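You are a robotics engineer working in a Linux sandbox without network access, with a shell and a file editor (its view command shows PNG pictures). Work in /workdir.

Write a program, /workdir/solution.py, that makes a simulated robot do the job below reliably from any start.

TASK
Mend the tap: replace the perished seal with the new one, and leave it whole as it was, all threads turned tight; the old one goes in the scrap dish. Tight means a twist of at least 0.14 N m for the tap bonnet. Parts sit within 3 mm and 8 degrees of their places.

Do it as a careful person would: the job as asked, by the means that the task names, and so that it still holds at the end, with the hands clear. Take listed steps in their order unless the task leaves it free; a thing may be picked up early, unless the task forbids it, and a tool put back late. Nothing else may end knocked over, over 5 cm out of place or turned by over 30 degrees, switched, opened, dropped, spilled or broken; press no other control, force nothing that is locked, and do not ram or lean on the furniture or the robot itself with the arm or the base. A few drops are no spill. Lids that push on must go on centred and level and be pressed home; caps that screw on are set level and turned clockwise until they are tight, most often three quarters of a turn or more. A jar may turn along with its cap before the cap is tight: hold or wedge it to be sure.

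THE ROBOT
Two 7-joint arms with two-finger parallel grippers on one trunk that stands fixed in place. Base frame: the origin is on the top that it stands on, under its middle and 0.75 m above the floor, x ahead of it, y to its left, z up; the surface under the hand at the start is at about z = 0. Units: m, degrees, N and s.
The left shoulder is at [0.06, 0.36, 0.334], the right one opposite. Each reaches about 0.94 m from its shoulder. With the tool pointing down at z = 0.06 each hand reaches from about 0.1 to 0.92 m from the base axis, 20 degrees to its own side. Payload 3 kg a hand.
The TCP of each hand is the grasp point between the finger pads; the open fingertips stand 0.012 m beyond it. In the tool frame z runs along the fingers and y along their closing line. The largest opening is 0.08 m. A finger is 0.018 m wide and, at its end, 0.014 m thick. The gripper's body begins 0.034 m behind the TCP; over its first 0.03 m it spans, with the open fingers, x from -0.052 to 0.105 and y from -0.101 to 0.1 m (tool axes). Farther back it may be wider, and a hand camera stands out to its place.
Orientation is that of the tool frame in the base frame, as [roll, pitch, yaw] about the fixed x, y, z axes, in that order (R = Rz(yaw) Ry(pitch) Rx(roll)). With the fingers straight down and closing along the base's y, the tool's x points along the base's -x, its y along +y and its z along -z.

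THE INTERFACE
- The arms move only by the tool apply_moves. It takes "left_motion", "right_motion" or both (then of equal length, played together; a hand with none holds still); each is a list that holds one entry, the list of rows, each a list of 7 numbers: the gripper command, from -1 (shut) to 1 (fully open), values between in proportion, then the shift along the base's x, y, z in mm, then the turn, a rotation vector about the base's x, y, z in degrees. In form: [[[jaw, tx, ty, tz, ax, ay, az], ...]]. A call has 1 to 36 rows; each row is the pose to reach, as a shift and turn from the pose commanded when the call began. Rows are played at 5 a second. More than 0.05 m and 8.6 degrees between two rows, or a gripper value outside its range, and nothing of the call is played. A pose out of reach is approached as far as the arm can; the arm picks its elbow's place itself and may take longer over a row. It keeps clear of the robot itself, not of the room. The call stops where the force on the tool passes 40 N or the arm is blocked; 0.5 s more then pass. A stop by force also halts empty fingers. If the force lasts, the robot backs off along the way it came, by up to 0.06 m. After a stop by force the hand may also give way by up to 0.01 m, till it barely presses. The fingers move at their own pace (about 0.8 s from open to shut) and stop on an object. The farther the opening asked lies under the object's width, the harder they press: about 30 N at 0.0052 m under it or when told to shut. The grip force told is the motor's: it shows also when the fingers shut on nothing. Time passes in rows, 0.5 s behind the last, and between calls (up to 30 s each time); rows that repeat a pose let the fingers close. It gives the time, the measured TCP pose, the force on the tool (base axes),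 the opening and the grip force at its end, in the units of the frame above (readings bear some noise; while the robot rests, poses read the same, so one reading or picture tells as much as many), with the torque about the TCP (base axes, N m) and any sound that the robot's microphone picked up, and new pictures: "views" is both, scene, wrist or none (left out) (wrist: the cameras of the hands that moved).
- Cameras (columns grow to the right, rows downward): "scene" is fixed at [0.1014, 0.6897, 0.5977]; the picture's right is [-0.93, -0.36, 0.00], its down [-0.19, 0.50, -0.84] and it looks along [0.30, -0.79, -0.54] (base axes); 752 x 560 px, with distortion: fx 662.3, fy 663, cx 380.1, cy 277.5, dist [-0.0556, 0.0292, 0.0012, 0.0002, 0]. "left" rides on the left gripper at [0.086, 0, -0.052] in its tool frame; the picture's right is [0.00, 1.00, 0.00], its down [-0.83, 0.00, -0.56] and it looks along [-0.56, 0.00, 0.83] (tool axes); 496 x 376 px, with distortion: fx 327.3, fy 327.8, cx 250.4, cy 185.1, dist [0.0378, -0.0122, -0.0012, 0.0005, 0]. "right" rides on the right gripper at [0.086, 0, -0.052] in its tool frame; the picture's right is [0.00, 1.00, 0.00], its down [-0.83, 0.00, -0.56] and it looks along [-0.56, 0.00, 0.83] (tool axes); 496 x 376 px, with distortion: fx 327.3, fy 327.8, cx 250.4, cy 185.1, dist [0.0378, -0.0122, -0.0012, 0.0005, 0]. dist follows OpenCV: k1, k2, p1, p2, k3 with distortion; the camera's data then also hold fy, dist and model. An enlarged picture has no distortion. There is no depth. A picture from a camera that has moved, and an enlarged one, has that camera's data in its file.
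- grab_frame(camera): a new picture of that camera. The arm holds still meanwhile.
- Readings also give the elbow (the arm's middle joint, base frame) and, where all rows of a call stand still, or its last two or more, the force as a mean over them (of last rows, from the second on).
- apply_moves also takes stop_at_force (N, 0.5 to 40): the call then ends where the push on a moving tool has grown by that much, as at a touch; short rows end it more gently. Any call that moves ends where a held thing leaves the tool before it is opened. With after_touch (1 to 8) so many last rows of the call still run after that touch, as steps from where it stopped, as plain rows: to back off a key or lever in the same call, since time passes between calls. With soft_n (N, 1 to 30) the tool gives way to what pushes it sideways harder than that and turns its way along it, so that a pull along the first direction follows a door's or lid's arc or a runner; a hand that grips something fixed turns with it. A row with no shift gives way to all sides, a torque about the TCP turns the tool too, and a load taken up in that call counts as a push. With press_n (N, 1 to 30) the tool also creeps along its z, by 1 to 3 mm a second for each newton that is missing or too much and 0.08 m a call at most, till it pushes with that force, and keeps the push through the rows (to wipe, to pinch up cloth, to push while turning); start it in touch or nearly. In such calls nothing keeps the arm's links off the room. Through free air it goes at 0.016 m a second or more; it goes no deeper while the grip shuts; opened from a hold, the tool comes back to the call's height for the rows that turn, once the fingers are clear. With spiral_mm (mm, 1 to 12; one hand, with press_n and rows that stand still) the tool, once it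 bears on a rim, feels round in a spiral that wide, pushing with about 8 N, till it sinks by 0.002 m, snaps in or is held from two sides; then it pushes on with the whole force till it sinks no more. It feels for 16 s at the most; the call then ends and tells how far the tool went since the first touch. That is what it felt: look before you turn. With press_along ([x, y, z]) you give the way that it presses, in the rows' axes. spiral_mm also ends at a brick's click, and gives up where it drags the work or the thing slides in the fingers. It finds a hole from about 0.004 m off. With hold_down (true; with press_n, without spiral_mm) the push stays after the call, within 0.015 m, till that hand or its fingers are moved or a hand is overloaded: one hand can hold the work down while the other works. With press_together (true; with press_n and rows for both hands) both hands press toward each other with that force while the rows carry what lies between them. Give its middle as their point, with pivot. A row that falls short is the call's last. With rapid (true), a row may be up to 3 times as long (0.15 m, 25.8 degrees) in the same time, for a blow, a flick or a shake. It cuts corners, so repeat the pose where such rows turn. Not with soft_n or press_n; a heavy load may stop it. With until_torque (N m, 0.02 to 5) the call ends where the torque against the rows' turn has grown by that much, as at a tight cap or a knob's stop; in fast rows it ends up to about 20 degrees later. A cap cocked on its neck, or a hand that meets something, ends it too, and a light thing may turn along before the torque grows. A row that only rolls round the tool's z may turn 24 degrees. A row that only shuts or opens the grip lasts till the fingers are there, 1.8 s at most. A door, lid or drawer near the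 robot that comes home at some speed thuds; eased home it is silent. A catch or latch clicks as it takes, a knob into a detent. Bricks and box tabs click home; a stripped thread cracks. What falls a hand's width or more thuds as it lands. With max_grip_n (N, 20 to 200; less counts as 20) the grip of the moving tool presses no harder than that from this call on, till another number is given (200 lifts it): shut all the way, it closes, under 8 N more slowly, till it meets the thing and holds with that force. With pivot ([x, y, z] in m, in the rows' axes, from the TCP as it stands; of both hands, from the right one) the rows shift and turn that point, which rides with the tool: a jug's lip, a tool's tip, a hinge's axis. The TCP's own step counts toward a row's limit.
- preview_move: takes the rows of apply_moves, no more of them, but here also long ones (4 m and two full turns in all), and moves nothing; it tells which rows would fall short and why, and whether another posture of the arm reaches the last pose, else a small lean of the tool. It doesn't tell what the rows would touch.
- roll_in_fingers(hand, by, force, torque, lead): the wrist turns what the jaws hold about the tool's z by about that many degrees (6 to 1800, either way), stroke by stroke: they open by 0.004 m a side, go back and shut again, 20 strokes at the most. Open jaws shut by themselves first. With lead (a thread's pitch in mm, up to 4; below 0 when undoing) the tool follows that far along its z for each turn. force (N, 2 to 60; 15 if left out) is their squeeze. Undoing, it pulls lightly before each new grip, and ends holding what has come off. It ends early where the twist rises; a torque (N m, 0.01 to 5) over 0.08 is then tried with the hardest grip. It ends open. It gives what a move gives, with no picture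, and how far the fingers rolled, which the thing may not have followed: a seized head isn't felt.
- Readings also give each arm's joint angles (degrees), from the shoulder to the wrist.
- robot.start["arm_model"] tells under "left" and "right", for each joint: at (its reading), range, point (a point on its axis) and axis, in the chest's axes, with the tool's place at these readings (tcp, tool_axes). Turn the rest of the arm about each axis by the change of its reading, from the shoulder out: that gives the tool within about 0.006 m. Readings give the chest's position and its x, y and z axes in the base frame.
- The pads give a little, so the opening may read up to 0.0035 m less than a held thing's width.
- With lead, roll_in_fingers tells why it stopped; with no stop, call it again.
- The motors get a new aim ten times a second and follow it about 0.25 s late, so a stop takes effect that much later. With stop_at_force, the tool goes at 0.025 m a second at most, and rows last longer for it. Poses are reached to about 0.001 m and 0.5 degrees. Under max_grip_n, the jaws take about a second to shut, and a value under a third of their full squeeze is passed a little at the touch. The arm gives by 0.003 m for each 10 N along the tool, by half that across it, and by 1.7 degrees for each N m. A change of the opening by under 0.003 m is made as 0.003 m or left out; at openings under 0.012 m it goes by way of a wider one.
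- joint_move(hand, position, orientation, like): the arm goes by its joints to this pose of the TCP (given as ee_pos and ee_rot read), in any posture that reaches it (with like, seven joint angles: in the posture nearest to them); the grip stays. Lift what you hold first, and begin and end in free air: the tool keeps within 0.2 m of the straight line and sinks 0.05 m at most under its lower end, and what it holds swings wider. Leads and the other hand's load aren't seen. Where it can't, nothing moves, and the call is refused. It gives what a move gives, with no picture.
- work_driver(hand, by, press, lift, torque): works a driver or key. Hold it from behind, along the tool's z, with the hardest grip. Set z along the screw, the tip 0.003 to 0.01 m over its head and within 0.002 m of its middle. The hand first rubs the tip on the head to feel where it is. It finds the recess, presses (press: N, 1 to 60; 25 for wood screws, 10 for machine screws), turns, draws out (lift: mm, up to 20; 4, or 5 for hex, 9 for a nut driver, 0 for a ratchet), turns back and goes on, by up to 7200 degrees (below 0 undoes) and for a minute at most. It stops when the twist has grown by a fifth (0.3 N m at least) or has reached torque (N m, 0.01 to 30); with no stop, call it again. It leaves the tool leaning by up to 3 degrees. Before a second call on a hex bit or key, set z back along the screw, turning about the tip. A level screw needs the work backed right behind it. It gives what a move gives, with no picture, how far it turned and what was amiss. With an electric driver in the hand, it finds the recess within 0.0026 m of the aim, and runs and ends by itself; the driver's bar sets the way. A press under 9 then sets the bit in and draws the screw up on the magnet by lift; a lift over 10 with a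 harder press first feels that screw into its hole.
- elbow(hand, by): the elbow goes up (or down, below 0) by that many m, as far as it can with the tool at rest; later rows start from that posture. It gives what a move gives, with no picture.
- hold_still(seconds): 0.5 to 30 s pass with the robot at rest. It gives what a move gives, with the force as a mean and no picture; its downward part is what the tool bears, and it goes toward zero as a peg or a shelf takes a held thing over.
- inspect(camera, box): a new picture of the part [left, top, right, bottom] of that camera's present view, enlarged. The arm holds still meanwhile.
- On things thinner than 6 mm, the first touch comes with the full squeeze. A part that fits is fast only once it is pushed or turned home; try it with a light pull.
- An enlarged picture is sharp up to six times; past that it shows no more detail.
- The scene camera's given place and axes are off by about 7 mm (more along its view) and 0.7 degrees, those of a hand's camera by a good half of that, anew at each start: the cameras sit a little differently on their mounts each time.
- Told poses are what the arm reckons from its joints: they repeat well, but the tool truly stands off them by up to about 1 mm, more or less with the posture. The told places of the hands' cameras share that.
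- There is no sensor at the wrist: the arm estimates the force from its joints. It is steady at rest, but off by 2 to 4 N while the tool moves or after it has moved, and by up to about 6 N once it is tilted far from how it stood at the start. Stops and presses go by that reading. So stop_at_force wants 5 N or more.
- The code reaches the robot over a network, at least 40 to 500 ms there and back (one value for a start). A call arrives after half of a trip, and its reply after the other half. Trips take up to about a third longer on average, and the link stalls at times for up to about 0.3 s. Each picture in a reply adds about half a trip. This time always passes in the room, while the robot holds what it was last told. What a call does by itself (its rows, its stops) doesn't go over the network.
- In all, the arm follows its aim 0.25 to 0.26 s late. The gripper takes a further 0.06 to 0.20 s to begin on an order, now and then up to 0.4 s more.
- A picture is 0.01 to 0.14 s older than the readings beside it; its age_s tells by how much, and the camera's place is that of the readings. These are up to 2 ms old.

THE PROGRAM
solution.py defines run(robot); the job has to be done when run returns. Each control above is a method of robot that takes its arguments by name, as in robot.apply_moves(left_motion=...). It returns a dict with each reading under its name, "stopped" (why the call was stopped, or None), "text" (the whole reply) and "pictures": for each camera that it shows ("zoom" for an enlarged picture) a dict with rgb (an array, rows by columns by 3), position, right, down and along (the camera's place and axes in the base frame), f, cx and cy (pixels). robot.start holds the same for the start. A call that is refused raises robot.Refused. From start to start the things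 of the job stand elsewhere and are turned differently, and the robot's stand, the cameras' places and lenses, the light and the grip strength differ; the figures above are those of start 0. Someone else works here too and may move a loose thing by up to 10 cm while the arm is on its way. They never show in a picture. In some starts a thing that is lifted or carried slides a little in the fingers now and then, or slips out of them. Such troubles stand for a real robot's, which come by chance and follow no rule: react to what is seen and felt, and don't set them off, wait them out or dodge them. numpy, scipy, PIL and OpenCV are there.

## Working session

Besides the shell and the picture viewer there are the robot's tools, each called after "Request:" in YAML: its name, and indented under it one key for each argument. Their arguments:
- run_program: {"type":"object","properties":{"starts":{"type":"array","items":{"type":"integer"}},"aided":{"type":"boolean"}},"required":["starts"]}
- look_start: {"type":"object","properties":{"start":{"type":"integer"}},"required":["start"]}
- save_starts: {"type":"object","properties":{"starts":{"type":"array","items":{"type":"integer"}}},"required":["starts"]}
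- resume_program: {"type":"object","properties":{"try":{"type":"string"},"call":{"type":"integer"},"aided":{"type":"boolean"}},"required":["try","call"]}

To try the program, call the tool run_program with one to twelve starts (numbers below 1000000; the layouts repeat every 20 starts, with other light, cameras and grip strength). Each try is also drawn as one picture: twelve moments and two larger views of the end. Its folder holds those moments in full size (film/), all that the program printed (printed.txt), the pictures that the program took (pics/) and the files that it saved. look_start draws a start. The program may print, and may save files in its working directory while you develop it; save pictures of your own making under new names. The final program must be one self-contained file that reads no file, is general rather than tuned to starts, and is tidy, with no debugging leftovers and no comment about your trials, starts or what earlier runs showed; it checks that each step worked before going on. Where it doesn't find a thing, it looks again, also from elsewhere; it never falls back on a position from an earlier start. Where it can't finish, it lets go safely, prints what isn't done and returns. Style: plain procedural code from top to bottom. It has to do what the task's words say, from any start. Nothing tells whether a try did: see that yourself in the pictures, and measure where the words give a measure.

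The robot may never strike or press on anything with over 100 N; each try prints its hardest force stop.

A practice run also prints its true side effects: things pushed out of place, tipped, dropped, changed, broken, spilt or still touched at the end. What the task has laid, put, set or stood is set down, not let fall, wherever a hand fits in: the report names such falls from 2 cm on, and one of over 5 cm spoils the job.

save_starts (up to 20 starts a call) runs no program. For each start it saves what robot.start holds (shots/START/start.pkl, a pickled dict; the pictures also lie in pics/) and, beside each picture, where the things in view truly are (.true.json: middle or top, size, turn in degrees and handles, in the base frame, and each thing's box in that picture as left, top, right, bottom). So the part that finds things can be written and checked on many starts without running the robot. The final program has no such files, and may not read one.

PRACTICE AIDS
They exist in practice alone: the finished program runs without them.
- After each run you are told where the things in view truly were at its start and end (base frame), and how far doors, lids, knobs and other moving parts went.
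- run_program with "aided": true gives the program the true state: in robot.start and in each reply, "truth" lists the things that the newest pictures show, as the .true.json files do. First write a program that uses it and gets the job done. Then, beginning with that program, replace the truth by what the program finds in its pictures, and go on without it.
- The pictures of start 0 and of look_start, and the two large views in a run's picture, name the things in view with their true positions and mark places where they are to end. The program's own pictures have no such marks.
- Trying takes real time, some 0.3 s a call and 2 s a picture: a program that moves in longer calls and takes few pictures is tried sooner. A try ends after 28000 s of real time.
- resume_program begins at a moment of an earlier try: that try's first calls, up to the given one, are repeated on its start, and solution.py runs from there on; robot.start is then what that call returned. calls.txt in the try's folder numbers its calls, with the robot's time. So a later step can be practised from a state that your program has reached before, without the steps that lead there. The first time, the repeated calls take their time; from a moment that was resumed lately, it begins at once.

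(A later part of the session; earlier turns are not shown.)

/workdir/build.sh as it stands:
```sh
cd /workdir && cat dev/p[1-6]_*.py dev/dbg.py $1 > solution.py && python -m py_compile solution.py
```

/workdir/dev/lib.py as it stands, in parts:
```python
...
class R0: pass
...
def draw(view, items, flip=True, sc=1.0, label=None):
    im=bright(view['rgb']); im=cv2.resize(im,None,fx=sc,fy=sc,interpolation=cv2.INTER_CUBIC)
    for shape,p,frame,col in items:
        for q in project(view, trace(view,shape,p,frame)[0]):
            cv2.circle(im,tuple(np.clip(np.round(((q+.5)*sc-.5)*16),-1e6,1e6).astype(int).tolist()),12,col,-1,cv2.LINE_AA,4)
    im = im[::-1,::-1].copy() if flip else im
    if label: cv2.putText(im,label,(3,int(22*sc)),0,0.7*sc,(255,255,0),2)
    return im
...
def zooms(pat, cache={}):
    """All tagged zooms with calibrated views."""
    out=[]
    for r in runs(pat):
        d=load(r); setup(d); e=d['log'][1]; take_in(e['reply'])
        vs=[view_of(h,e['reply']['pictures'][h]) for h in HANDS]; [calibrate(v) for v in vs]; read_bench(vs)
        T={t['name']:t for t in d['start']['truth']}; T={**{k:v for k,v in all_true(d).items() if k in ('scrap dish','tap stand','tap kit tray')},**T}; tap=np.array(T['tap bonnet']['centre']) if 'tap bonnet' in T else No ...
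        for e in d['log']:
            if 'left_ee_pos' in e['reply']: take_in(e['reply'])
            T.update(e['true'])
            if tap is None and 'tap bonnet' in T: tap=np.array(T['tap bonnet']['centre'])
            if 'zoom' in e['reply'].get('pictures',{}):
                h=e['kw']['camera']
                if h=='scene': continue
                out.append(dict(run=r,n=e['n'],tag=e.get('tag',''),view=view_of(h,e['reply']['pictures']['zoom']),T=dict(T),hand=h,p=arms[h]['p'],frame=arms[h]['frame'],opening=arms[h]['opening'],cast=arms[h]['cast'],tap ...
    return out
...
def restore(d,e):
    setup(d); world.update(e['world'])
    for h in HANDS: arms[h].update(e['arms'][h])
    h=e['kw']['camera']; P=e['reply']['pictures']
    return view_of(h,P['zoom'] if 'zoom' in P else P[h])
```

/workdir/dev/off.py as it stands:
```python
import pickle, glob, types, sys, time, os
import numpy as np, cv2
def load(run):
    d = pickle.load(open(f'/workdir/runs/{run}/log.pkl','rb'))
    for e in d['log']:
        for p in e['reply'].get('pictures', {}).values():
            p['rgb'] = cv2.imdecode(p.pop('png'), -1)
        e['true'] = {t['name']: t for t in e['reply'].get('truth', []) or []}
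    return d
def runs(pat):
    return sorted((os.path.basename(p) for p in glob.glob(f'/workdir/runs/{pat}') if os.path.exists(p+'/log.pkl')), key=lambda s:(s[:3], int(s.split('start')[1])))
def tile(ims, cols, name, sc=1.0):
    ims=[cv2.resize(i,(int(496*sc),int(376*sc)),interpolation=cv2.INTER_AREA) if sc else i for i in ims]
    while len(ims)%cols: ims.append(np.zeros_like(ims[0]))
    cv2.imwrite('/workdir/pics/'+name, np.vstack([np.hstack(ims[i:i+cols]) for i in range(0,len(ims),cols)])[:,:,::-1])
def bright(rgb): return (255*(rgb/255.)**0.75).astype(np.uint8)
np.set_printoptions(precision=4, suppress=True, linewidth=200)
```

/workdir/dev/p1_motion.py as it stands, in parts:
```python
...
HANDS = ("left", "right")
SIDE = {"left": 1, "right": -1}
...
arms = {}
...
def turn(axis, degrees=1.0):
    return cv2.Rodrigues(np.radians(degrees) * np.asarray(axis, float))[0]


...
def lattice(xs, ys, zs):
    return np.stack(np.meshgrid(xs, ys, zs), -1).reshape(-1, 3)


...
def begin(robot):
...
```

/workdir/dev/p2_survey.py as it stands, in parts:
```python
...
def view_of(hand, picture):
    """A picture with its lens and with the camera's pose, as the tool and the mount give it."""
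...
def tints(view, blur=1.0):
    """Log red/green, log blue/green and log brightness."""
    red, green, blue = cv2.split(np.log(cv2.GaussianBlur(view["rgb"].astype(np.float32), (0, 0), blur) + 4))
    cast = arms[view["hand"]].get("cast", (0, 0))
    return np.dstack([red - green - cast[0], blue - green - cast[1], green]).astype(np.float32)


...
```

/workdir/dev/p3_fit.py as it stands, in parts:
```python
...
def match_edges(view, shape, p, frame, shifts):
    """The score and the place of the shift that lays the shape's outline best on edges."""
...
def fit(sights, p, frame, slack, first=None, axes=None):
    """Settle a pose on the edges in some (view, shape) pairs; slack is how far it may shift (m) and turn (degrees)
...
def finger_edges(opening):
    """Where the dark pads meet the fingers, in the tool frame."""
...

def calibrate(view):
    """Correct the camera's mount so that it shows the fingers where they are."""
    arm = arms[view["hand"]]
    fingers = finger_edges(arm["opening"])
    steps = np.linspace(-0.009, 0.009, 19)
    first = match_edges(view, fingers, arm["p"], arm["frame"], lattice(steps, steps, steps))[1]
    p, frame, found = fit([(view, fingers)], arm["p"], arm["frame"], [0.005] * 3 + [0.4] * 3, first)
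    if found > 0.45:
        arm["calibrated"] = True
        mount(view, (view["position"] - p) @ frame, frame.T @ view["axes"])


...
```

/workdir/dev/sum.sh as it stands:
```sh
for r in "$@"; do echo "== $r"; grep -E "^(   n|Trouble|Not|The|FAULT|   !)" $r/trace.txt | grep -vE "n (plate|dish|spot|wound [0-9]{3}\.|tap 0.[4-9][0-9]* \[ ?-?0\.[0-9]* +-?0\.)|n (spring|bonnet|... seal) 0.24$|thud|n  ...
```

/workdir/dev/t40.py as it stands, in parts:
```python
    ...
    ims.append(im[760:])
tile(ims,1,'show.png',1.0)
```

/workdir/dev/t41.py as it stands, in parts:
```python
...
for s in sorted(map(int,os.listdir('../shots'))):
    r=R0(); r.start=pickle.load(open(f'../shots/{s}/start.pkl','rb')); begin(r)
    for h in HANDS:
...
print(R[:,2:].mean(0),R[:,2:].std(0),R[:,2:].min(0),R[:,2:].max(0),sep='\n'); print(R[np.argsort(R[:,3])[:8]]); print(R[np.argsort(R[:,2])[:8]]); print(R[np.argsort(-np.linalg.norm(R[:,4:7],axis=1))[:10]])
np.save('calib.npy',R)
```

```bash
cd /workdir/dev && export OMP_NUM_THREADS=1 OPENBLAS_NUM_THREADS=1; cat > t42.py <<'E'
from lib import *
R=np.load('calib.npy')
for k in (4,5,6): print(np.histogram(R[:,k],np.arange(-12,12.1,1.5))[0])
ims=[]
for row in R[np.argsort(R[:,3])[:16]]:
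    s=int(row[0]); h='left' if row[1]>0 else 'right'
    r=R0(); r.start=pickle.load(open(f'../shots/{s}/start.pkl','rb')); begin(r)
    v=view_of(h,r.start['pictures'][h]); arm=arms[h]
    fingers=finger_edges(arm['opening'])
    p=arm['p']+v['axes']@row[4:7]/1000; frame=turn(v['axes']@row[7:10])@arm['frame']
    im=draw(v,[(fingers,p,frame,(255,0,255))],flip=False,sc=2)[500:]
    im=np.hstack([im[:,:300],im[:,-300:]]).copy(); cv2.putText(im,f'{s}{h[0]} {row[3]:.2f}',(240,20),0,.6,(255,255,0),2); ims.append(im)
tile(ims,3,'show.png',0)
E
python t42.py
```

```text
[ 0  0  1  2  8 19 32 51 60 43 14 10  0  0  0  0]
[ 0  0  0  0  7 15 24 51 51 53 23 14  0  2  0  0]
[ 4  4  2  7  6 18 23 27 22 36 23 21 16 15 11  5]
```

View /workdir/pics/show.png

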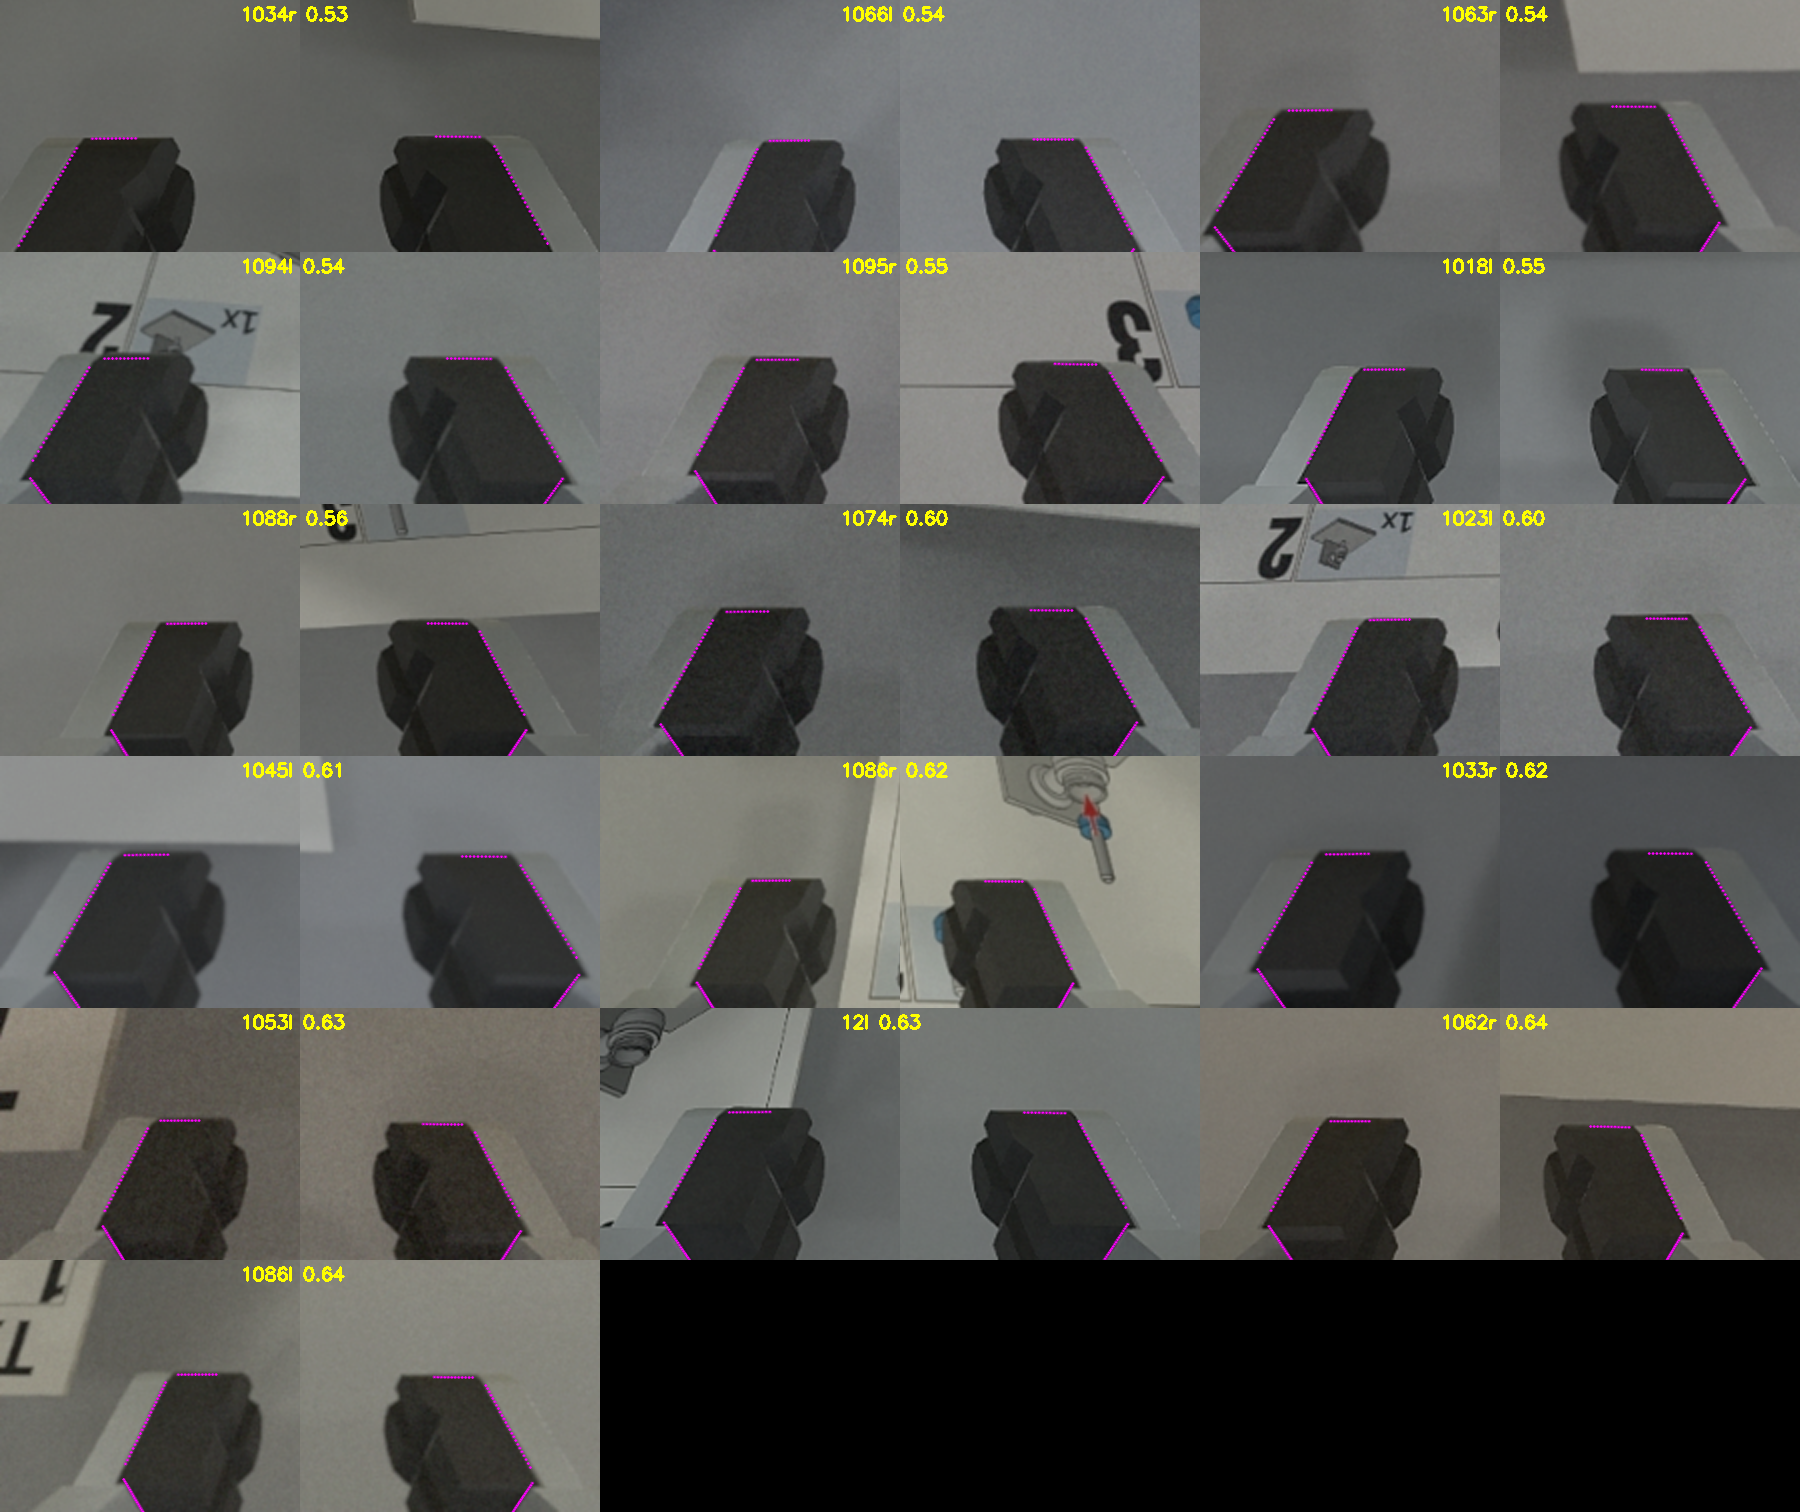

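```bash
cd /workdir/dev && export OMP_NUM_THREADS=1 OPENBLAS_NUM_THREADS=1; cat > t43.py <<'E'
from lib import *
def views():
    for s in sorted(map(int,os.listdir('../shots'))):
        r=R0(); r.start=pickle.load(open(f'../shots/{s}/start.pkl','rb')); begin(r)
        for h in HANDS: yield s,view_of(h,r.start['pictures'][h])
    seen=set()
    for r in runs('0[34]*')[::-1]+runs('02*')[::-1]:
        s=int(r.split('start')[1])
        if s in seen: continue
        d=load(r); es=[e for e in d['log'] if e['who'].endswith('survey/wide')][:2]
        if len(es)<2: continue
        seen.add(s)
        for e in es:
            try: yield -s-1,restore(d,e)
            except Exception as x: print(r,x)
rows=[]
for s,v in views():
    arm=arms[v['hand']]; fingers=finger_edges(arm['opening'])
    a,b=np.linspace(-.011,.011,23),np.linspace(-.016,.016,33); S=lattice(a,a,b)@v['axes'].T
    sc,first=match_edges(v,fingers,arm['p'],arm['frame'],S)
    far=np.linalg.norm(((S+arm['p']-first)@v['axes'])*(1,1,.5),axis=1)>.002
    s2,f2=match_edges(v,fingers,arm['p'],arm['frame'],S[far])
    p=fit([(v,fingers)],arm['p'],arm['frame'],[.005]*3+[.4]*3,first)[0]; p2=fit([(v,fingers)],arm['p'],arm['frame'],[.005]*3+[.4]*3,f2)[0]
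    rows.append([s,SIDE[v['hand']],sc,sc-s2,*(1000*(first-arm['p'])@v['axes']),*(1000*(f2-first)@v['axes']),1000*np.linalg.norm(p-p2)])
R=np.array(rows); np.set_printoptions(precision=2); print(len(R),(R[:,0]<0).sum()); print(R[np.argsort(R[:,3])[:14]])
E
python t43.py
```

```text
300 60
[[1066.      1.      0.49    0.08    2.      8.     -1.     -2.     -2.     -5.      5.37]
 [1034.     -1.      0.46    0.08   -2.      4.    -11.      2.     -2.     -4.      4.83]
 [1086.     -1.      0.61    0.09   -3.      7.      3.     -0.      2.      1.      0.01]
 [1024.      1.      0.85    0.09    2.     -1.     11.     -0.      2.      1.      0.01]
 [1027.     -1.      0.85    0.09    2.      3.      7.      0.     -2.     -1.      0.02]
 [1062.     -1.      0.59    0.1    -4.      5.      0.      3.     -2.     -4.      5.01]
 [1087.      1.      0.88    0.1    -1.      1.      7.     -0.     -2.     -1.      0.01]
 [1087.     -1.      0.85    0.1     2.      3.      9.      0.     -2.     -1.      0.02]
 [1018.      1.      0.56    0.11    2.      4.     -4.     -2.     -2.     -3.      4.96]
 [1053.     -1.      0.77    0.11    0.      5.      8.      1.      2.      1.      0.02]
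 [1020.     -1.      0.82    0.11   -2.      3.      3.      0.      2.      1.      0.01]
 [1085.      1.      0.85    0.12    1.     -1.     -2.      0.      2.      1.      0.01]
 [1093.     -1.      0.64    0.12   -2.      1.     -7.      2.     -2.     -3.      4.67]
 [   7.     -1.      0.69    0.12    0.      4.      1.      0.      2.      1.      0.02]]
```

```bash
cd /workdir/dev && export OMP_NUM_THREADS=1 OPENBLAS_NUM_THREADS=1; for k in 1.6 2.0; do sed -e "s/^    sc,first=match_edges(v,/    light=v['rgb'].max(2,keepdims=True); w={**v,'rgb':np.minimum(light,$k*np.quantile(light[-len(light)\/\/6:],0.15)).repeat(3,2)}\n    sc,first=match_edges(w,/" -e "s/s2,f2=match_edges(v/s2,f2=match_edges(w/" -e "s/>.002$/>.0024/" t43.py > t43_$k.py; cat >> t43_$k.py <<'E'
C=np.load('calib.npy'); print('dev', np.sort(np.linalg.norm(R[:240,4:7]-C[:,4:7],axis=1))[-4:]); W=R[R[:,-1]>1]; print(W[np.argsort(W[:,3])[:5]])
E
python t43_$k.py > o_$k.txt & done; wait; tail -n 6 o_1.6.txt o_2.0.txt
```

```text
==> o_1.6.txt <==
dev [1.06 1.1  1.13 1.21]
[[1033.     -1.      0.36    0.06    0.      0.     -9.      3.      1.      4.      4.17]
 [1066.      1.      0.4     0.12    2.      8.     -1.     -2.      2.      4.      4.48]
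 [1063.     -1.      0.41    0.12   -4.      1.     -8.      7.      5.     11.     14.73]
 [1053.      1.      0.47    0.13    1.      5.     -1.     -5.      3.      8.      9.77]
 [1018.      1.      0.45    0.13    2.      4.     -4.     -7.      6.     13.     15.31]]

==> o_2.0.txt <==
dev [1.03 1.09 1.1  1.13]
[[1033.     -1.      0.47    0.12    0.     -1.     -9.      3.      2.      4.      4.16]
 [1066.      1.      0.44    0.14    2.      8.     -1.     -2.      2.      4.      4.48]
 [1063.     -1.      0.47    0.14   -4.      1.     -8.      7.      5.     11.     14.73]
 [1018.      1.      0.51    0.15    2.      4.     -4.     -7.      6.     13.     15.31]
 [1062.     -1.      0.52    0.15   -4.      5.     -1.     -2.      1.      4.      3.1 ]]
```

```bash
cd /workdir/dev && export OMP_NUM_THREADS=1 OPENBLAS_NUM_THREADS=1; python - <<'E'
s=open('p3_fit.py').read()
old=s[s.index('def calibrate(view):'):s.index('        arm["calibrated"] = True')]
new='''def calibrate(view):
    """Correct the camera's mount so that it shows the fingers where they are.
    The first search sees only the edges of what is about as dark as the pads."""
    arm, light = arms[view["hand"]], view["rgb"].max(2, keepdims=True)
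    fingers = finger_edges(arm["opening"])
    dark = {**view, "rgb": np.minimum(light, 2.2 * np.quantile(light[-len(light) // 6:], 0.15)).repeat(3, 2)}
    across, along = np.linspace(-0.012, 0.012, 25), np.linspace(-0.017, 0.017, 35)
    first = match_edges(dark, fingers, arm["p"], arm["frame"], lattice(across, across, along) @ view["axes"].T)[1]
    p, frame, found = fit([(view, fingers)], arm["p"], arm["frame"], [0.005] * 3 + [0.4] * 3, first)
    if found > 0.3:
'''
open('p3_fit.py','w').write(s.replace(old,new))
E
cat > t44.py <<'E'
from lib import *
C=np.load('calib.npy'); out=[]; i=0
for s in sorted(map(int,os.listdir('../shots'))):
    r=R0(); r.start=pickle.load(open(f'../shots/{s}/start.pkl','rb')); begin(r)
    for h in HANDS:
        v=view_of(h,r.start['pictures'][h]); a0=(arms[h]['p']-v['position'])@v['axes']; calibrate(v)
        L=v['rgb'].max(2); g=v['rgb'].astype(np.float32).mean(2)
        out.append([s,SIDE[h],np.linalg.norm(1000*((arms[h]['p']-v['position'])@v['axes']-a0)-C[i,4:7]),np.quantile(L[-63:],.15),np.median(L),np.median(np.abs(g-cv2.GaussianBlur(g,(0,0),1.5))),*np.median(tints(v).reshape(-1,3),0)[:2],v['focal'][0]]); i+=1
O=np.array(out); np.set_printoptions(precision=2); print(O.min(0),np.median(O,0),O.max(0),sep='\n')
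for k in range(3,9): print(k,O[np.argsort(O[:,k])[:4],:2].tolist(),O[np.argsort(-O[:,k])[:4],:2].tolist())
E
python t44.py; cd ..; sh build.sh
```

```text
[  0.    -1.     0.    16.    62.     0.39  -0.16  -0.36 327.3 ]
[1039.5     0.      0.     27.     92.      0.89   -0.02   -0.04  327.3 ]
[1099.      1.      0.03   75.    130.      1.71    0.11    0.05  327.3 ]
3 [[1033.0, -1.0], [1023.0, -1.0], [1068.0, -1.0], [1034.0, -1.0]] [[1084.0, -1.0], [1015.0, 1.0], [1058.0, -1.0], [1018.0, -1.0]]
4 [[1033.0, -1.0], [1084.0, 1.0], [1023.0, -1.0], [2.0, -1.0]] [[1051.0, -1.0], [18.0, 1.0], [1086.0, -1.0], [1015.0, 1.0]]
5 [[1033.0, -1.0], [10.0, -1.0], [1024.0, 1.0], [1053.0, -1.0]] [[1034.0, 1.0], [1097.0, -1.0], [1061.0, -1.0], [0.0, -1.0]]
6 [[15.0, 1.0], [12.0, -1.0], [14.0, -1.0], [1021.0, 1.0]] [[1011.0, 1.0], [1076.0, 1.0], [1056.0, 1.0], [1052.0, 1.0]]
7 [[1056.0, 1.0], [1016.0, 1.0], [1011.0, 1.0], [1076.0, 1.0]] [[1001.0, -1.0], [12.0, -1.0], [1021.0, 1.0], [1001.0, 1.0]]
8 [[0.0, 1.0], [0.0, -1.0], [1.0, 1.0], [1.0, -1.0]] [[0.0, 1.0], [0.0, -1.0], [1.0, 1.0], [1.0, -1.0]]
```

Request:
run_program:
  starts: [40,1034,1066,1063,1094,1075,1033,1023,1051,1011,1056,1021]
  aided: true

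```text
start 40: the program ran to its end; ended at 391 s after 185 calls; force stops 0; side effects: none; picture: runs/047_start40/film.png
truly, at the start (base frame, m): tap stand middle [0.346, -0.018, 0.049], turned -97.0 degrees; new seal middle [0.262, -0.203, 0.028], turned -134.0 degrees; tap bonnet middle [0.339, -0.017, 0.117], turned -97.0 degrees; tap scrap top [0.306, 0.179, 0.009], turned -89.0 degrees; tap leaflet middle [0.598, -0.063, 0.133], turned -91.0 degrees; tap kit tray middle [0.354, 0.01, 0.007], turned -89.0 degrees
truly, at the end (base frame, m): tap stand middle [0.347, -0.017, 0.049], turned -97.0 degrees; new seal middle [0.339, -0.016, 0.098], turned -135.0 degrees; tap spring middle [0.339, -0.017, 0.098], turned -147.0 degrees; tap bonnet middle [0.339, -0.016, 0.117], turned -99.0 degrees; perished seal middle [0.305, 0.183, 0.032], turned -97.0 degrees; tap scrap top [0.306, 0.179, 0.009], turned -89.0 degrees
Trouble: the fingers did not close on the spring
The tap is mended.
real s 609 cpu 17

start 1034: the program ran to its end; ended at 546 s after 223 calls; force stops 0; side effects: none; picture: runs/047_start1034/film.png
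truly, at the start (base frame, m): tap stand middle [0.314, 0.023, 0.049], turned -103.0 degrees; new seal middle [0.203, 0.022, 0.023], turned -122.0 degrees; tap bonnet middle [0.306, 0.024, 0.117], turned -103.0 degrees; tap scrap top [0.293, 0.23, 0.009], turned -90.0 degrees; tap leaflet middle [0.607, 0.149, 0.133], turned -97.0 degrees; scrap dish middle [0.293, 0.23, 0.016], turned -90.0 degrees; tap kit tray middle [0.338, 0.06, 0.007], turned -90.0 degrees
truly, at the end (base frame, m): tap stand middle [0.311, 0.021, 0.049], turned -101.0 degrees; new seal middle [0.304, 0.023, 0.098], turned -121.0 degrees; tap spring middle [0.303, 0.023, 0.098], turned -133.0 degrees; tap bonnet middle [0.304, 0.023, 0.117], turned -105.0 degrees; perished seal middle [0.294, 0.232, 0.032], turned -120.0 degrees; tap scrap top [0.293, 0.23, 0.009], turned -90.0 degrees
Trouble: the bonnet slipped out of the fingers
The tap is mended.
real s 743 cpu 16

start 1066: the program ran to its end; ended at 397 s after 169 calls; force stops 0; side effects: none; picture: runs/047_start1066/film.png
truly, at the start (base frame, m): tap stand middle [0.394, 0.096, 0.049], turned -77.0 degrees; new seal middle [0.293, -0.109, 0.028], turned -154.0 degrees; tap bonnet middle [0.386, 0.095, 0.117], turned -77.0 degrees; tap scrap top [0.32, 0.255, 0.009], turned -91.0 degrees; tap leaflet middle [0.619, 0.017, 0.133], turned -90.0 degrees
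truly, at the end (base frame, m): tap stand middle [0.394, 0.096, 0.049], turned -77.0 degrees; new seal middle [0.387, 0.095, 0.098], turned -154.0 degrees; tap bonnet middle [0.386, 0.094, 0.117], turned -76.0 degrees; perished seal middle [0.317, 0.257, 0.032], turned -92.0 degrees; tap scrap top [0.32, 0.255, 0.009], turned -91.0 degrees
The tap is mended.
real s 621 cpu 12

start 1063: the program ran to its end; ended at 340 s after 167 calls; force stops 0; side effects: none; picture: runs/047_start1063/film.png
truly, at the start (base frame, m): tap stand middle [0.234, 0.003, 0.049], turned -99.0 degrees; new seal middle [0.155, -0.141, 0.028], turned -98.0 degrees; tap bonnet middle [0.227, 0.004, 0.117], turned -99.0 degrees; tap scrap top [0.192, 0.2, 0.009], turned -89.0 degrees; tap leaflet middle [0.523, 0.041, 0.133], turned -89.0 degrees
truly, at the end (base frame, m): tap stand middle [0.233, 0.003, 0.049], turned -98.0 degrees; new seal middle [0.226, 0.003, 0.098], turned -97.0 degrees; tap bonnet middle [0.226, 0.004, 0.117], turned -100.0 degrees; perished seal middle [0.19, 0.179, 0.032], turned -70.0 degrees; tap scrap top [0.192, 0.2, 0.009], turned -89.0 degrees
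The tap is mended.
real s 551 cpu 13

start 1094: the program ran to its end; ended at 390 s after 170 calls; force stops 0; side effects: none; picture: runs/047_start1094/film.png
truly, at the start (base frame, m): tap stand middle [0.314, 0.023, 0.049], turned -103.0 degrees; new seal middle [0.203, 0.022, 0.023], turned -122.0 degrees; tap bonnet middle [0.306, 0.024, 0.117], turned -103.0 degrees; tap scrap top [0.293, 0.23, 0.009], turned -90.0 degrees; tap leaflet middle [0.607, 0.149, 0.133], turned -97.0 degrees; tap kit tray middle [0.338, 0.06, 0.007], turned -90.0 degrees; scrap dish middle [0.293, 0.23, 0.016], turned -90.0 degrees
truly, at the end (base frame, m): tap stand middle [0.313, 0.023, 0.049], turned -103.0 degrees; tap spring middle [0.306, 0.025, 0.098], turned -133.0 degrees; tap bonnet middle [0.306, 0.024, 0.117], turned -107.0 degrees; perished seal middle [0.292, 0.231, 0.032], turned -121.0 degrees; tap scrap top [0.293, 0.23, 0.009], turned -90.0 degrees
The tap is mended.
real s 570 cpu 13

start 1075: the program ran to its end; ended at 504 s after 200 calls; force stops 0; side effects: none; picture: runs/047_start1075/film.png
truly, at the start (base frame, m): tap stand middle [0.323, 0.045, 0.049], turned -98.0 degrees; new seal middle [0.255, -0.077, 0.028], turned 142.0 degrees; tap bonnet middle [0.316, 0.046, 0.117], turned -98.0 degrees; tap scrap top [0.238, 0.196, 0.009], turned -83.0 degrees; tap leaflet middle [0.578, 0.028, 0.133], turned -89.0 degrees
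truly, at the end (base frame, m): tap stand middle [0.323, 0.044, 0.049], turned -98.0 degrees; new seal middle [0.316, 0.045, 0.098], turned 150.0 degrees; tap spring middle [0.315, 0.045, 0.098], turned -88.0 degrees; tap bonnet middle [0.315, 0.045, 0.117], turned -101.0 degrees; perished seal middle [0.237, 0.196, 0.032], turned -115.0 degrees; tap scrap top [0.238, 0.195, 0.009], turned -83.0 degrees
Trouble: the spring is not where it was
The tap is mended.
real s 672 cpu 20

start 1033: the program ran to its end; ended at 391 s after 169 calls; force stops 0; side effects: none; picture: runs/047_start1033/film.png
truly, at the start (base frame, m): tap stand middle [0.226, 0.008, 0.049], turned -82.0 degrees; new seal middle [0.147, -0.056, 0.028], turned 56.0 degrees; tap bonnet middle [0.218, 0.007, 0.117], turned -82.0 degrees; tap scrap top [0.159, 0.184, 0.009], turned -81.0 degrees; tap leaflet middle [0.507, 0.05, 0.133], turned -88.0 degrees
truly, at the end (base frame, m): tap stand middle [0.226, 0.007, 0.049], turned -82.0 degrees; new seal middle [0.218, 0.006, 0.098], turned 55.0 degrees; tap bonnet middle [0.218, 0.006, 0.117], turned -82.0 degrees; perished seal middle [0.165, 0.164, 0.032], turned -36.0 degrees; tap scrap top [0.159, 0.184, 0.009], turned -81.0 degrees
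The tap is mended.
real s 572 cpu 14

start 1023: the program ran to its end; ended at 434 s after 184 calls; force stops 0; side effects: none; picture: runs/047_start1023/film.png
truly, at the start (base frame, m): tap stand middle [0.234, 0.003, 0.049], turned -99.0 degrees; new seal middle [0.156, -0.141, 0.028], turned -98.0 degrees; tap bonnet middle [0.227, 0.004, 0.117], turned -99.0 degrees; tap scrap top [0.192, 0.2, 0.009], turned -89.0 degrees; tap leaflet middle [0.523, 0.041, 0.133], turned -89.0 degrees; scrap dish middle [0.192, 0.2, 0.016], turned -89.0 degrees
truly, at the end (base frame, m): tap stand middle [0.233, 0.003, 0.049], turned -99.0 degrees; new seal middle [0.226, 0.005, 0.098], turned -95.0 degrees; tap bonnet middle [0.226, 0.004, 0.117], turned -100.0 degrees; perished seal middle [0.19, 0.177, 0.032], turned -69.0 degrees; tap scrap top [0.192, 0.2, 0.009], turned -89.0 degrees
The tap is mended.
real s 596 cpu 15

start 1051: the program ran to its end; ended at 348 s after 167 calls; force stops 0; side effects: none; picture: runs/047_start1051/film.png
truly, at the start (base frame, m): tap stand middle [0.32, 0.088, 0.049], turned -103.0 degrees; new seal middle [0.193, -0.154, 0.028], turned -178.0 degrees; tap bonnet middle [0.313, 0.09, 0.117], turned -103.0 degrees; tap leaflet middle [0.551, 0.015, 0.133], turned -86.0 degrees; scrap dish middle [0.257, 0.251, 0.016], turned -91.0 degrees; tap kit tray middle [0.298, 0.08, 0.007], turned -91.0 degrees
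truly, at the end (base frame, m): tap stand middle [0.321, 0.088, 0.049], turned -103.0 degrees; new seal middle [0.313, 0.09, 0.098], turned -177.0 degrees; tap bonnet middle [0.313, 0.09, 0.117], turned -104.0 degrees; perished seal middle [0.258, 0.229, 0.032], turned -117.0 degrees; tap scrap top [0.257, 0.251, 0.009], turned -91.0 degrees
The tap is mended.
real s 521 cpu 14

start 1011: the program ran to its end; ended at 496 s after 217 calls; force stops 0; side effects: none; picture: runs/047_start1011/film.png
truly, at the start (base frame, m): tap stand middle [0.321, 0.088, 0.049], turned -103.0 degrees; new seal middle [0.193, -0.154, 0.028], turned -178.0 degrees; tap bonnet middle [0.313, 0.09, 0.117], turned -103.0 degrees; tap scrap top [0.257, 0.25, 0.009], turned -91.0 degrees; tap leaflet middle [0.551, 0.014, 0.133], turned -86.0 degrees; scrap dish middle [0.257, 0.25, 0.016], turned -91.0 degrees; tap kit tray middle [0.298, 0.079, 0.007], turned -91.0 degrees
truly, at the end (base frame, m): tap stand middle [0.32, 0.088, 0.049], turned -103.0 degrees; tap spring middle [0.313, 0.09, 0.098], turned -29.0 degrees; tap bonnet middle [0.313, 0.09, 0.117], turned -103.0 degrees; perished seal middle [0.261, 0.253, 0.032], turned -45.0 degrees; tap scrap top [0.257, 0.251, 0.009], turned -91.0 degrees
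Trouble: the spring slipped out of the fingers
The tap is mended.
real s 677 cpu 31

start 1056: the program ran to its end; ended at 364 s after 165 calls; force stops 0; side effects: none; picture: runs/047_start1056/film.png
truly, at the start (base frame, m): tap stand middle [0.343, 0.137, 0.049], turned -88.0 degrees; new seal middle [0.246, 0.22, 0.028], turned 104.0 degrees; tap bonnet middle [0.335, 0.137, 0.117], turned -88.0 degrees; tap scrap top [0.273, 0.307, 0.009], turned -84.0 degrees; tap leaflet middle [0.609, 0.098, 0.133], turned -94.0 degrees; scrap dish middle [0.273, 0.307, 0.016], turned -84.0 degrees; tap kit tray middle [0.335, 0.143, 0.007], turned -84.0 degrees
truly, at the end (base frame, m): tap stand middle [0.343, 0.137, 0.049], turned -88.0 degrees; new seal middle [0.336, 0.137, 0.098], turned 105.0 degrees; tap bonnet middle [0.335, 0.136, 0.117], turned -90.0 degrees; perished seal middle [0.279, 0.287, 0.032], turned -43.0 degrees; tap scrap top [0.273, 0.307, 0.009], turned -84.0 degrees
The tap is mended.
real s 569 cpu 13

start 1021: the program ran to its end; ended at 387 s after 171 calls; force stops 0; side effects: none; picture: runs/047_start1021/film.png
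truly, at the start (base frame, m): tap stand middle [0.317, 0.051, 0.049], turned -86.0 degrees; new seal middle [0.255, -0.139, 0.028], turned 76.0 degrees; tap bonnet middle [0.309, 0.05, 0.117], turned -86.0 degrees; tap scrap top [0.261, 0.265, 0.009], turned -88.0 degrees; tap leaflet middle [0.571, 0.03, 0.133], turned -93.0 degrees; scrap dish middle [0.261, 0.265, 0.016], turned -88.0 degrees; tap kit tray middle [0.311, 0.097, 0.007], turned -88.0 degrees
truly, at the end (base frame, m): tap stand middle [0.316, 0.052, 0.049], turned -86.0 degrees; new seal middle [0.308, 0.052, 0.098], turned 75.0 degrees; tap bonnet middle [0.309, 0.052, 0.117], turned -87.0 degrees; perished seal middle [0.264, 0.245, 0.032], turned -116.0 degrees; tap scrap top [0.261, 0.266, 0.009], turned -88.0 degrees
The tap is mended.
real s 573 cpu 14
```

```bash
cd /workdir; W=900 sh dev/sum.sh runs/042_*
```

```text
== runs/042_*
grep: runs/042_*/trace.txt: No such file or directory
```

```bash
cd /workdir && W=1800 sh dev/sum.sh runs/047_start40 runs/047_start1034 runs/047_start1075 runs/047_start1011 runs/047_start1023 runs/047_start1033
```

```text
== runs/047_start40
tap 0.56 [ 7.67 -3.1 ]|hold 0.5 [ 1.3 0.15 -1.45]|set [ 0.2 0.1 -0.2]|bonnet 0.64|tap 0.39 [0.2 0.32]|seated 0.7|set [ 0.4 -0.2 0.4]|spring 0.66|seated 1.0 0.62 0.12|stem 0.62|hold 0.53 [ 0. 0. -0.2]|set [ 0.85 -0.29 0.4 ]|old seal 0.62|new seal 0.68|hold 0.5 [-0. 0. -0.2]|insert 0 0 [0.23 0.47 0.6 ]|seated 0.0 0.5 0.0|stem 0.56|spring 0.69|Trouble: the fingers did not close on the spring|spring 0.67|spring 0.69|spring 0.7|insert 0 0 [ 0.24 -0.16 -0.5 ]|seated 0.46|bonnet 0.64|hold 0.51 [ 1.01 0.12 -1.39]|insert 0 0 [-0.4 0.31 1.09]|wound 1085.3 0.49|The tap is mended.|

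== runs/047_start1034
tap 0.52 [ 7.54 -2.04]|hold 0.4 [ 0.17 0.32 -1.29]|set [ 0.4 -0.5 -0.3]|bonnet 0.61|seated 0.77|set [-0.3 0.1 0.4]|spring 0.66|seated 1.0 0.67 0.12|stem 0.6|hold 0.49 [ 0. -0. -1.]|set [ 0.1 0.26 -0.5 ]|old seal 0.62|new seal 0.73|hold 0.42 [ 0. -0. -0.2]|insert 0 0 [-0.21 -0.06 0.3 ]|seated 0.0 0.5 0.0|stem 0.55|spring 0.68|tap 0.54 [-1.26 0.08]|insert 0 0 [ 0.34 -0.28 4.1 ]|seated 0.55|bonnet 0.61|hold 0.52 [-0.46 0.48 18.46]|Trouble: the bonnet slipped out of the fingers|bonnet 0.55|bonnet 0.59|bonnet 0.57|hold 0.43 [ 0.62 0.26 -0.94]|tap 0.48 [-0.99 -2.44]|insert 0 0 [ 0.26 -0.11 6.74]|hold 0.42 [-0.02 0.05 0.01]|insert 1.5 0 [0.6 0.77 7.63]|hold 0.41 [-0.0112 0.0149 0.0064]|insert -1.5 0 [-0.49 -0.11 6.92]|hold 0.41 [ 0.0418 0.0038 -0.0394]|insert 0 1.2 [-0.15 0.29 6.76]|hold 0.42 [ 0.0468 -0.021 -0.0247]|insert 0 -1.2 [-0.27 0.46 6.89]|hold 0.4 [-0.0147 0.0092 0.0256]|insert 3 0 [ 0.06 -0.24 9.66]|hold 0.45 [-0.0308 0.0265 -0.0105]|insert -3 0 [ 0.19 -0.09 5.37]|hold 0.45 [ 0.0354 -0.0095 0.0163]|insert 2 1 [0.26 0.34 9.06]|hold 0.45 [ 0.0375 -0.0003 -0.0265]|insert -2 -1 [-0.72 0.06 0.78]|wound 1084.9 0.46|The tap is mended.|

== runs/047_start1075
hold 0.39 [ 0.19 0.28 -0.35]|set [-0.7 0.5 0.3]|bonnet 0.55|seated 0.77|set [0.2 0.4 0.1]|spring 0.7|tap 0.55 [-1.17 0.75]|seated 1.0 0.62 0.12|stem 0.62|hold 0.53 [ 0. 0. -1.]|set [ 0.27 -0.19 -0.3 ]|old seal 0.56|new seal 0.73|hold 0.53 [-0. -0. -1.]|insert 0 0 [-0.07 0.4 -0.5 ]|seated 0.0 0.54 0.0|stem 0.56|Trouble: the spring is not where it was|spring 0.65|spring 0.71|spring 0.7|insert 0 0 [ 0.51 -0.16 0.3 ]|seated 0.48|bonnet 0.55|hold 0.47 [-0.3 0.84 20.62]|set [-0.2 0.2 20.5]|bonnet 0.55|bonnet 0.56|hold 0.48 [ 0.37 0.25 -0.43]|insert 0 0 [-0.05 0.16 0.63]|wound 1084.9 0.36|The tap is mended.|

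== runs/047_start1011
tap 0.56 [4.73 2.07]|hold 0.46 [-0.16 0.05 0.87]|set [-0.3 -0.1 0.8]|bonnet 0.59|seated 0.73|set [0. 0.1 0.3]|spring 0.68|seated 1.0 0.46 0.12|stem 0.53|hold 0.49 [-0. -0. -1.]|set [-0.21 0.16 -0.5 ]|old seal 0.72|new seal 0.7|hold 0.47 [-0. 0. -1.]|insert 0 0 [ 0.23 0.15 -0.1 ]|tap 0.56 [0.36 1.02]|seated 0.0 0.5 0.0|stem 0.57|spring 0.66|Trouble: the spring slipped out of the fingers|seated 0.05|spring 0.35|spring 0.58|spring 0.65|set [ 0. -0.6 -0.9]|spring 0.7|spring 0.66|insert 0 0 [ 0.34 -0.06 -0.3 ]|seated 0.59|bonnet 0.57|hold 0.43 [ 0.21 -0.09 -0.55]|insert 0 0 [-0.02 -0.1 0.45]|wound 1084.9 0.39|The tap is mended.|

== runs/047_start1023
tap 0.55 [-4.95 -0.26]|hold 0.42 [ 0.07 0.1 -0.73]|set [ 0.1 -0.1 0.1]|bonnet 0.59|seated 0.87|set [-0.1 -0. 0.1]|spring 0.71|seated 1.0 0.58 0.12|stem 0.52|hold 0.51 [-0. -0. -1.]|set [-0.21 -0.28 -0.3 ]|old seal 0.66|new seal 0.7|hold 0.46 [ 0. -0. 0.6]|insert 0 0 [-0.21 0.03 0.6 ]|seated 0.0 0.5 0.0|stem 0.41|seated 0.0 0.5 0.0|stem 0.43|spring 0.71|insert 0 0 [ 0.27 0.02 -0.4 ]|seated 0.33|bonnet 0.58|hold 0.43 [ 0.22 0.13 -0.04]|insert 0 0 [0.17 0.14 0.44]|wound 1085.1 0.42|The tap is mended.|

== runs/047_start1033
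tap 0.54 [5.64 1.31]|hold 0.42 [ 0.62 0.11 -0.57]|set [ 0.1 -0.3 -0.4]|bonnet 0.6|seated 0.71|set [-0.1 -0. 0.1]|spring 0.63|seated 1.0 0.54 0.12|stem 0.5|hold 0.51 [-0. 0. -0.2]|set [-0.38 -0.01 0.3 ]|old seal 0.64|new seal 0.69|hold 0.44 [ 0. -0. -1.8]|insert 0 0 [-0.38 -0.16 -0.6 ]|seated 0.0 0.58 0.0|stem 0.55|spring 0.65|insert 0 0 [ 0.61 -0.49 -0.4 ]|seated 0.3|bonnet 0.61|hold 0.46 [ 0.1 0.1 -0.39]|tap 0.43 [ 0.37 -1.1 ]|insert 0 0 [-0.14 -0.04 -0.01]|wound 1085.1 0.41|The tap is mended.|
```

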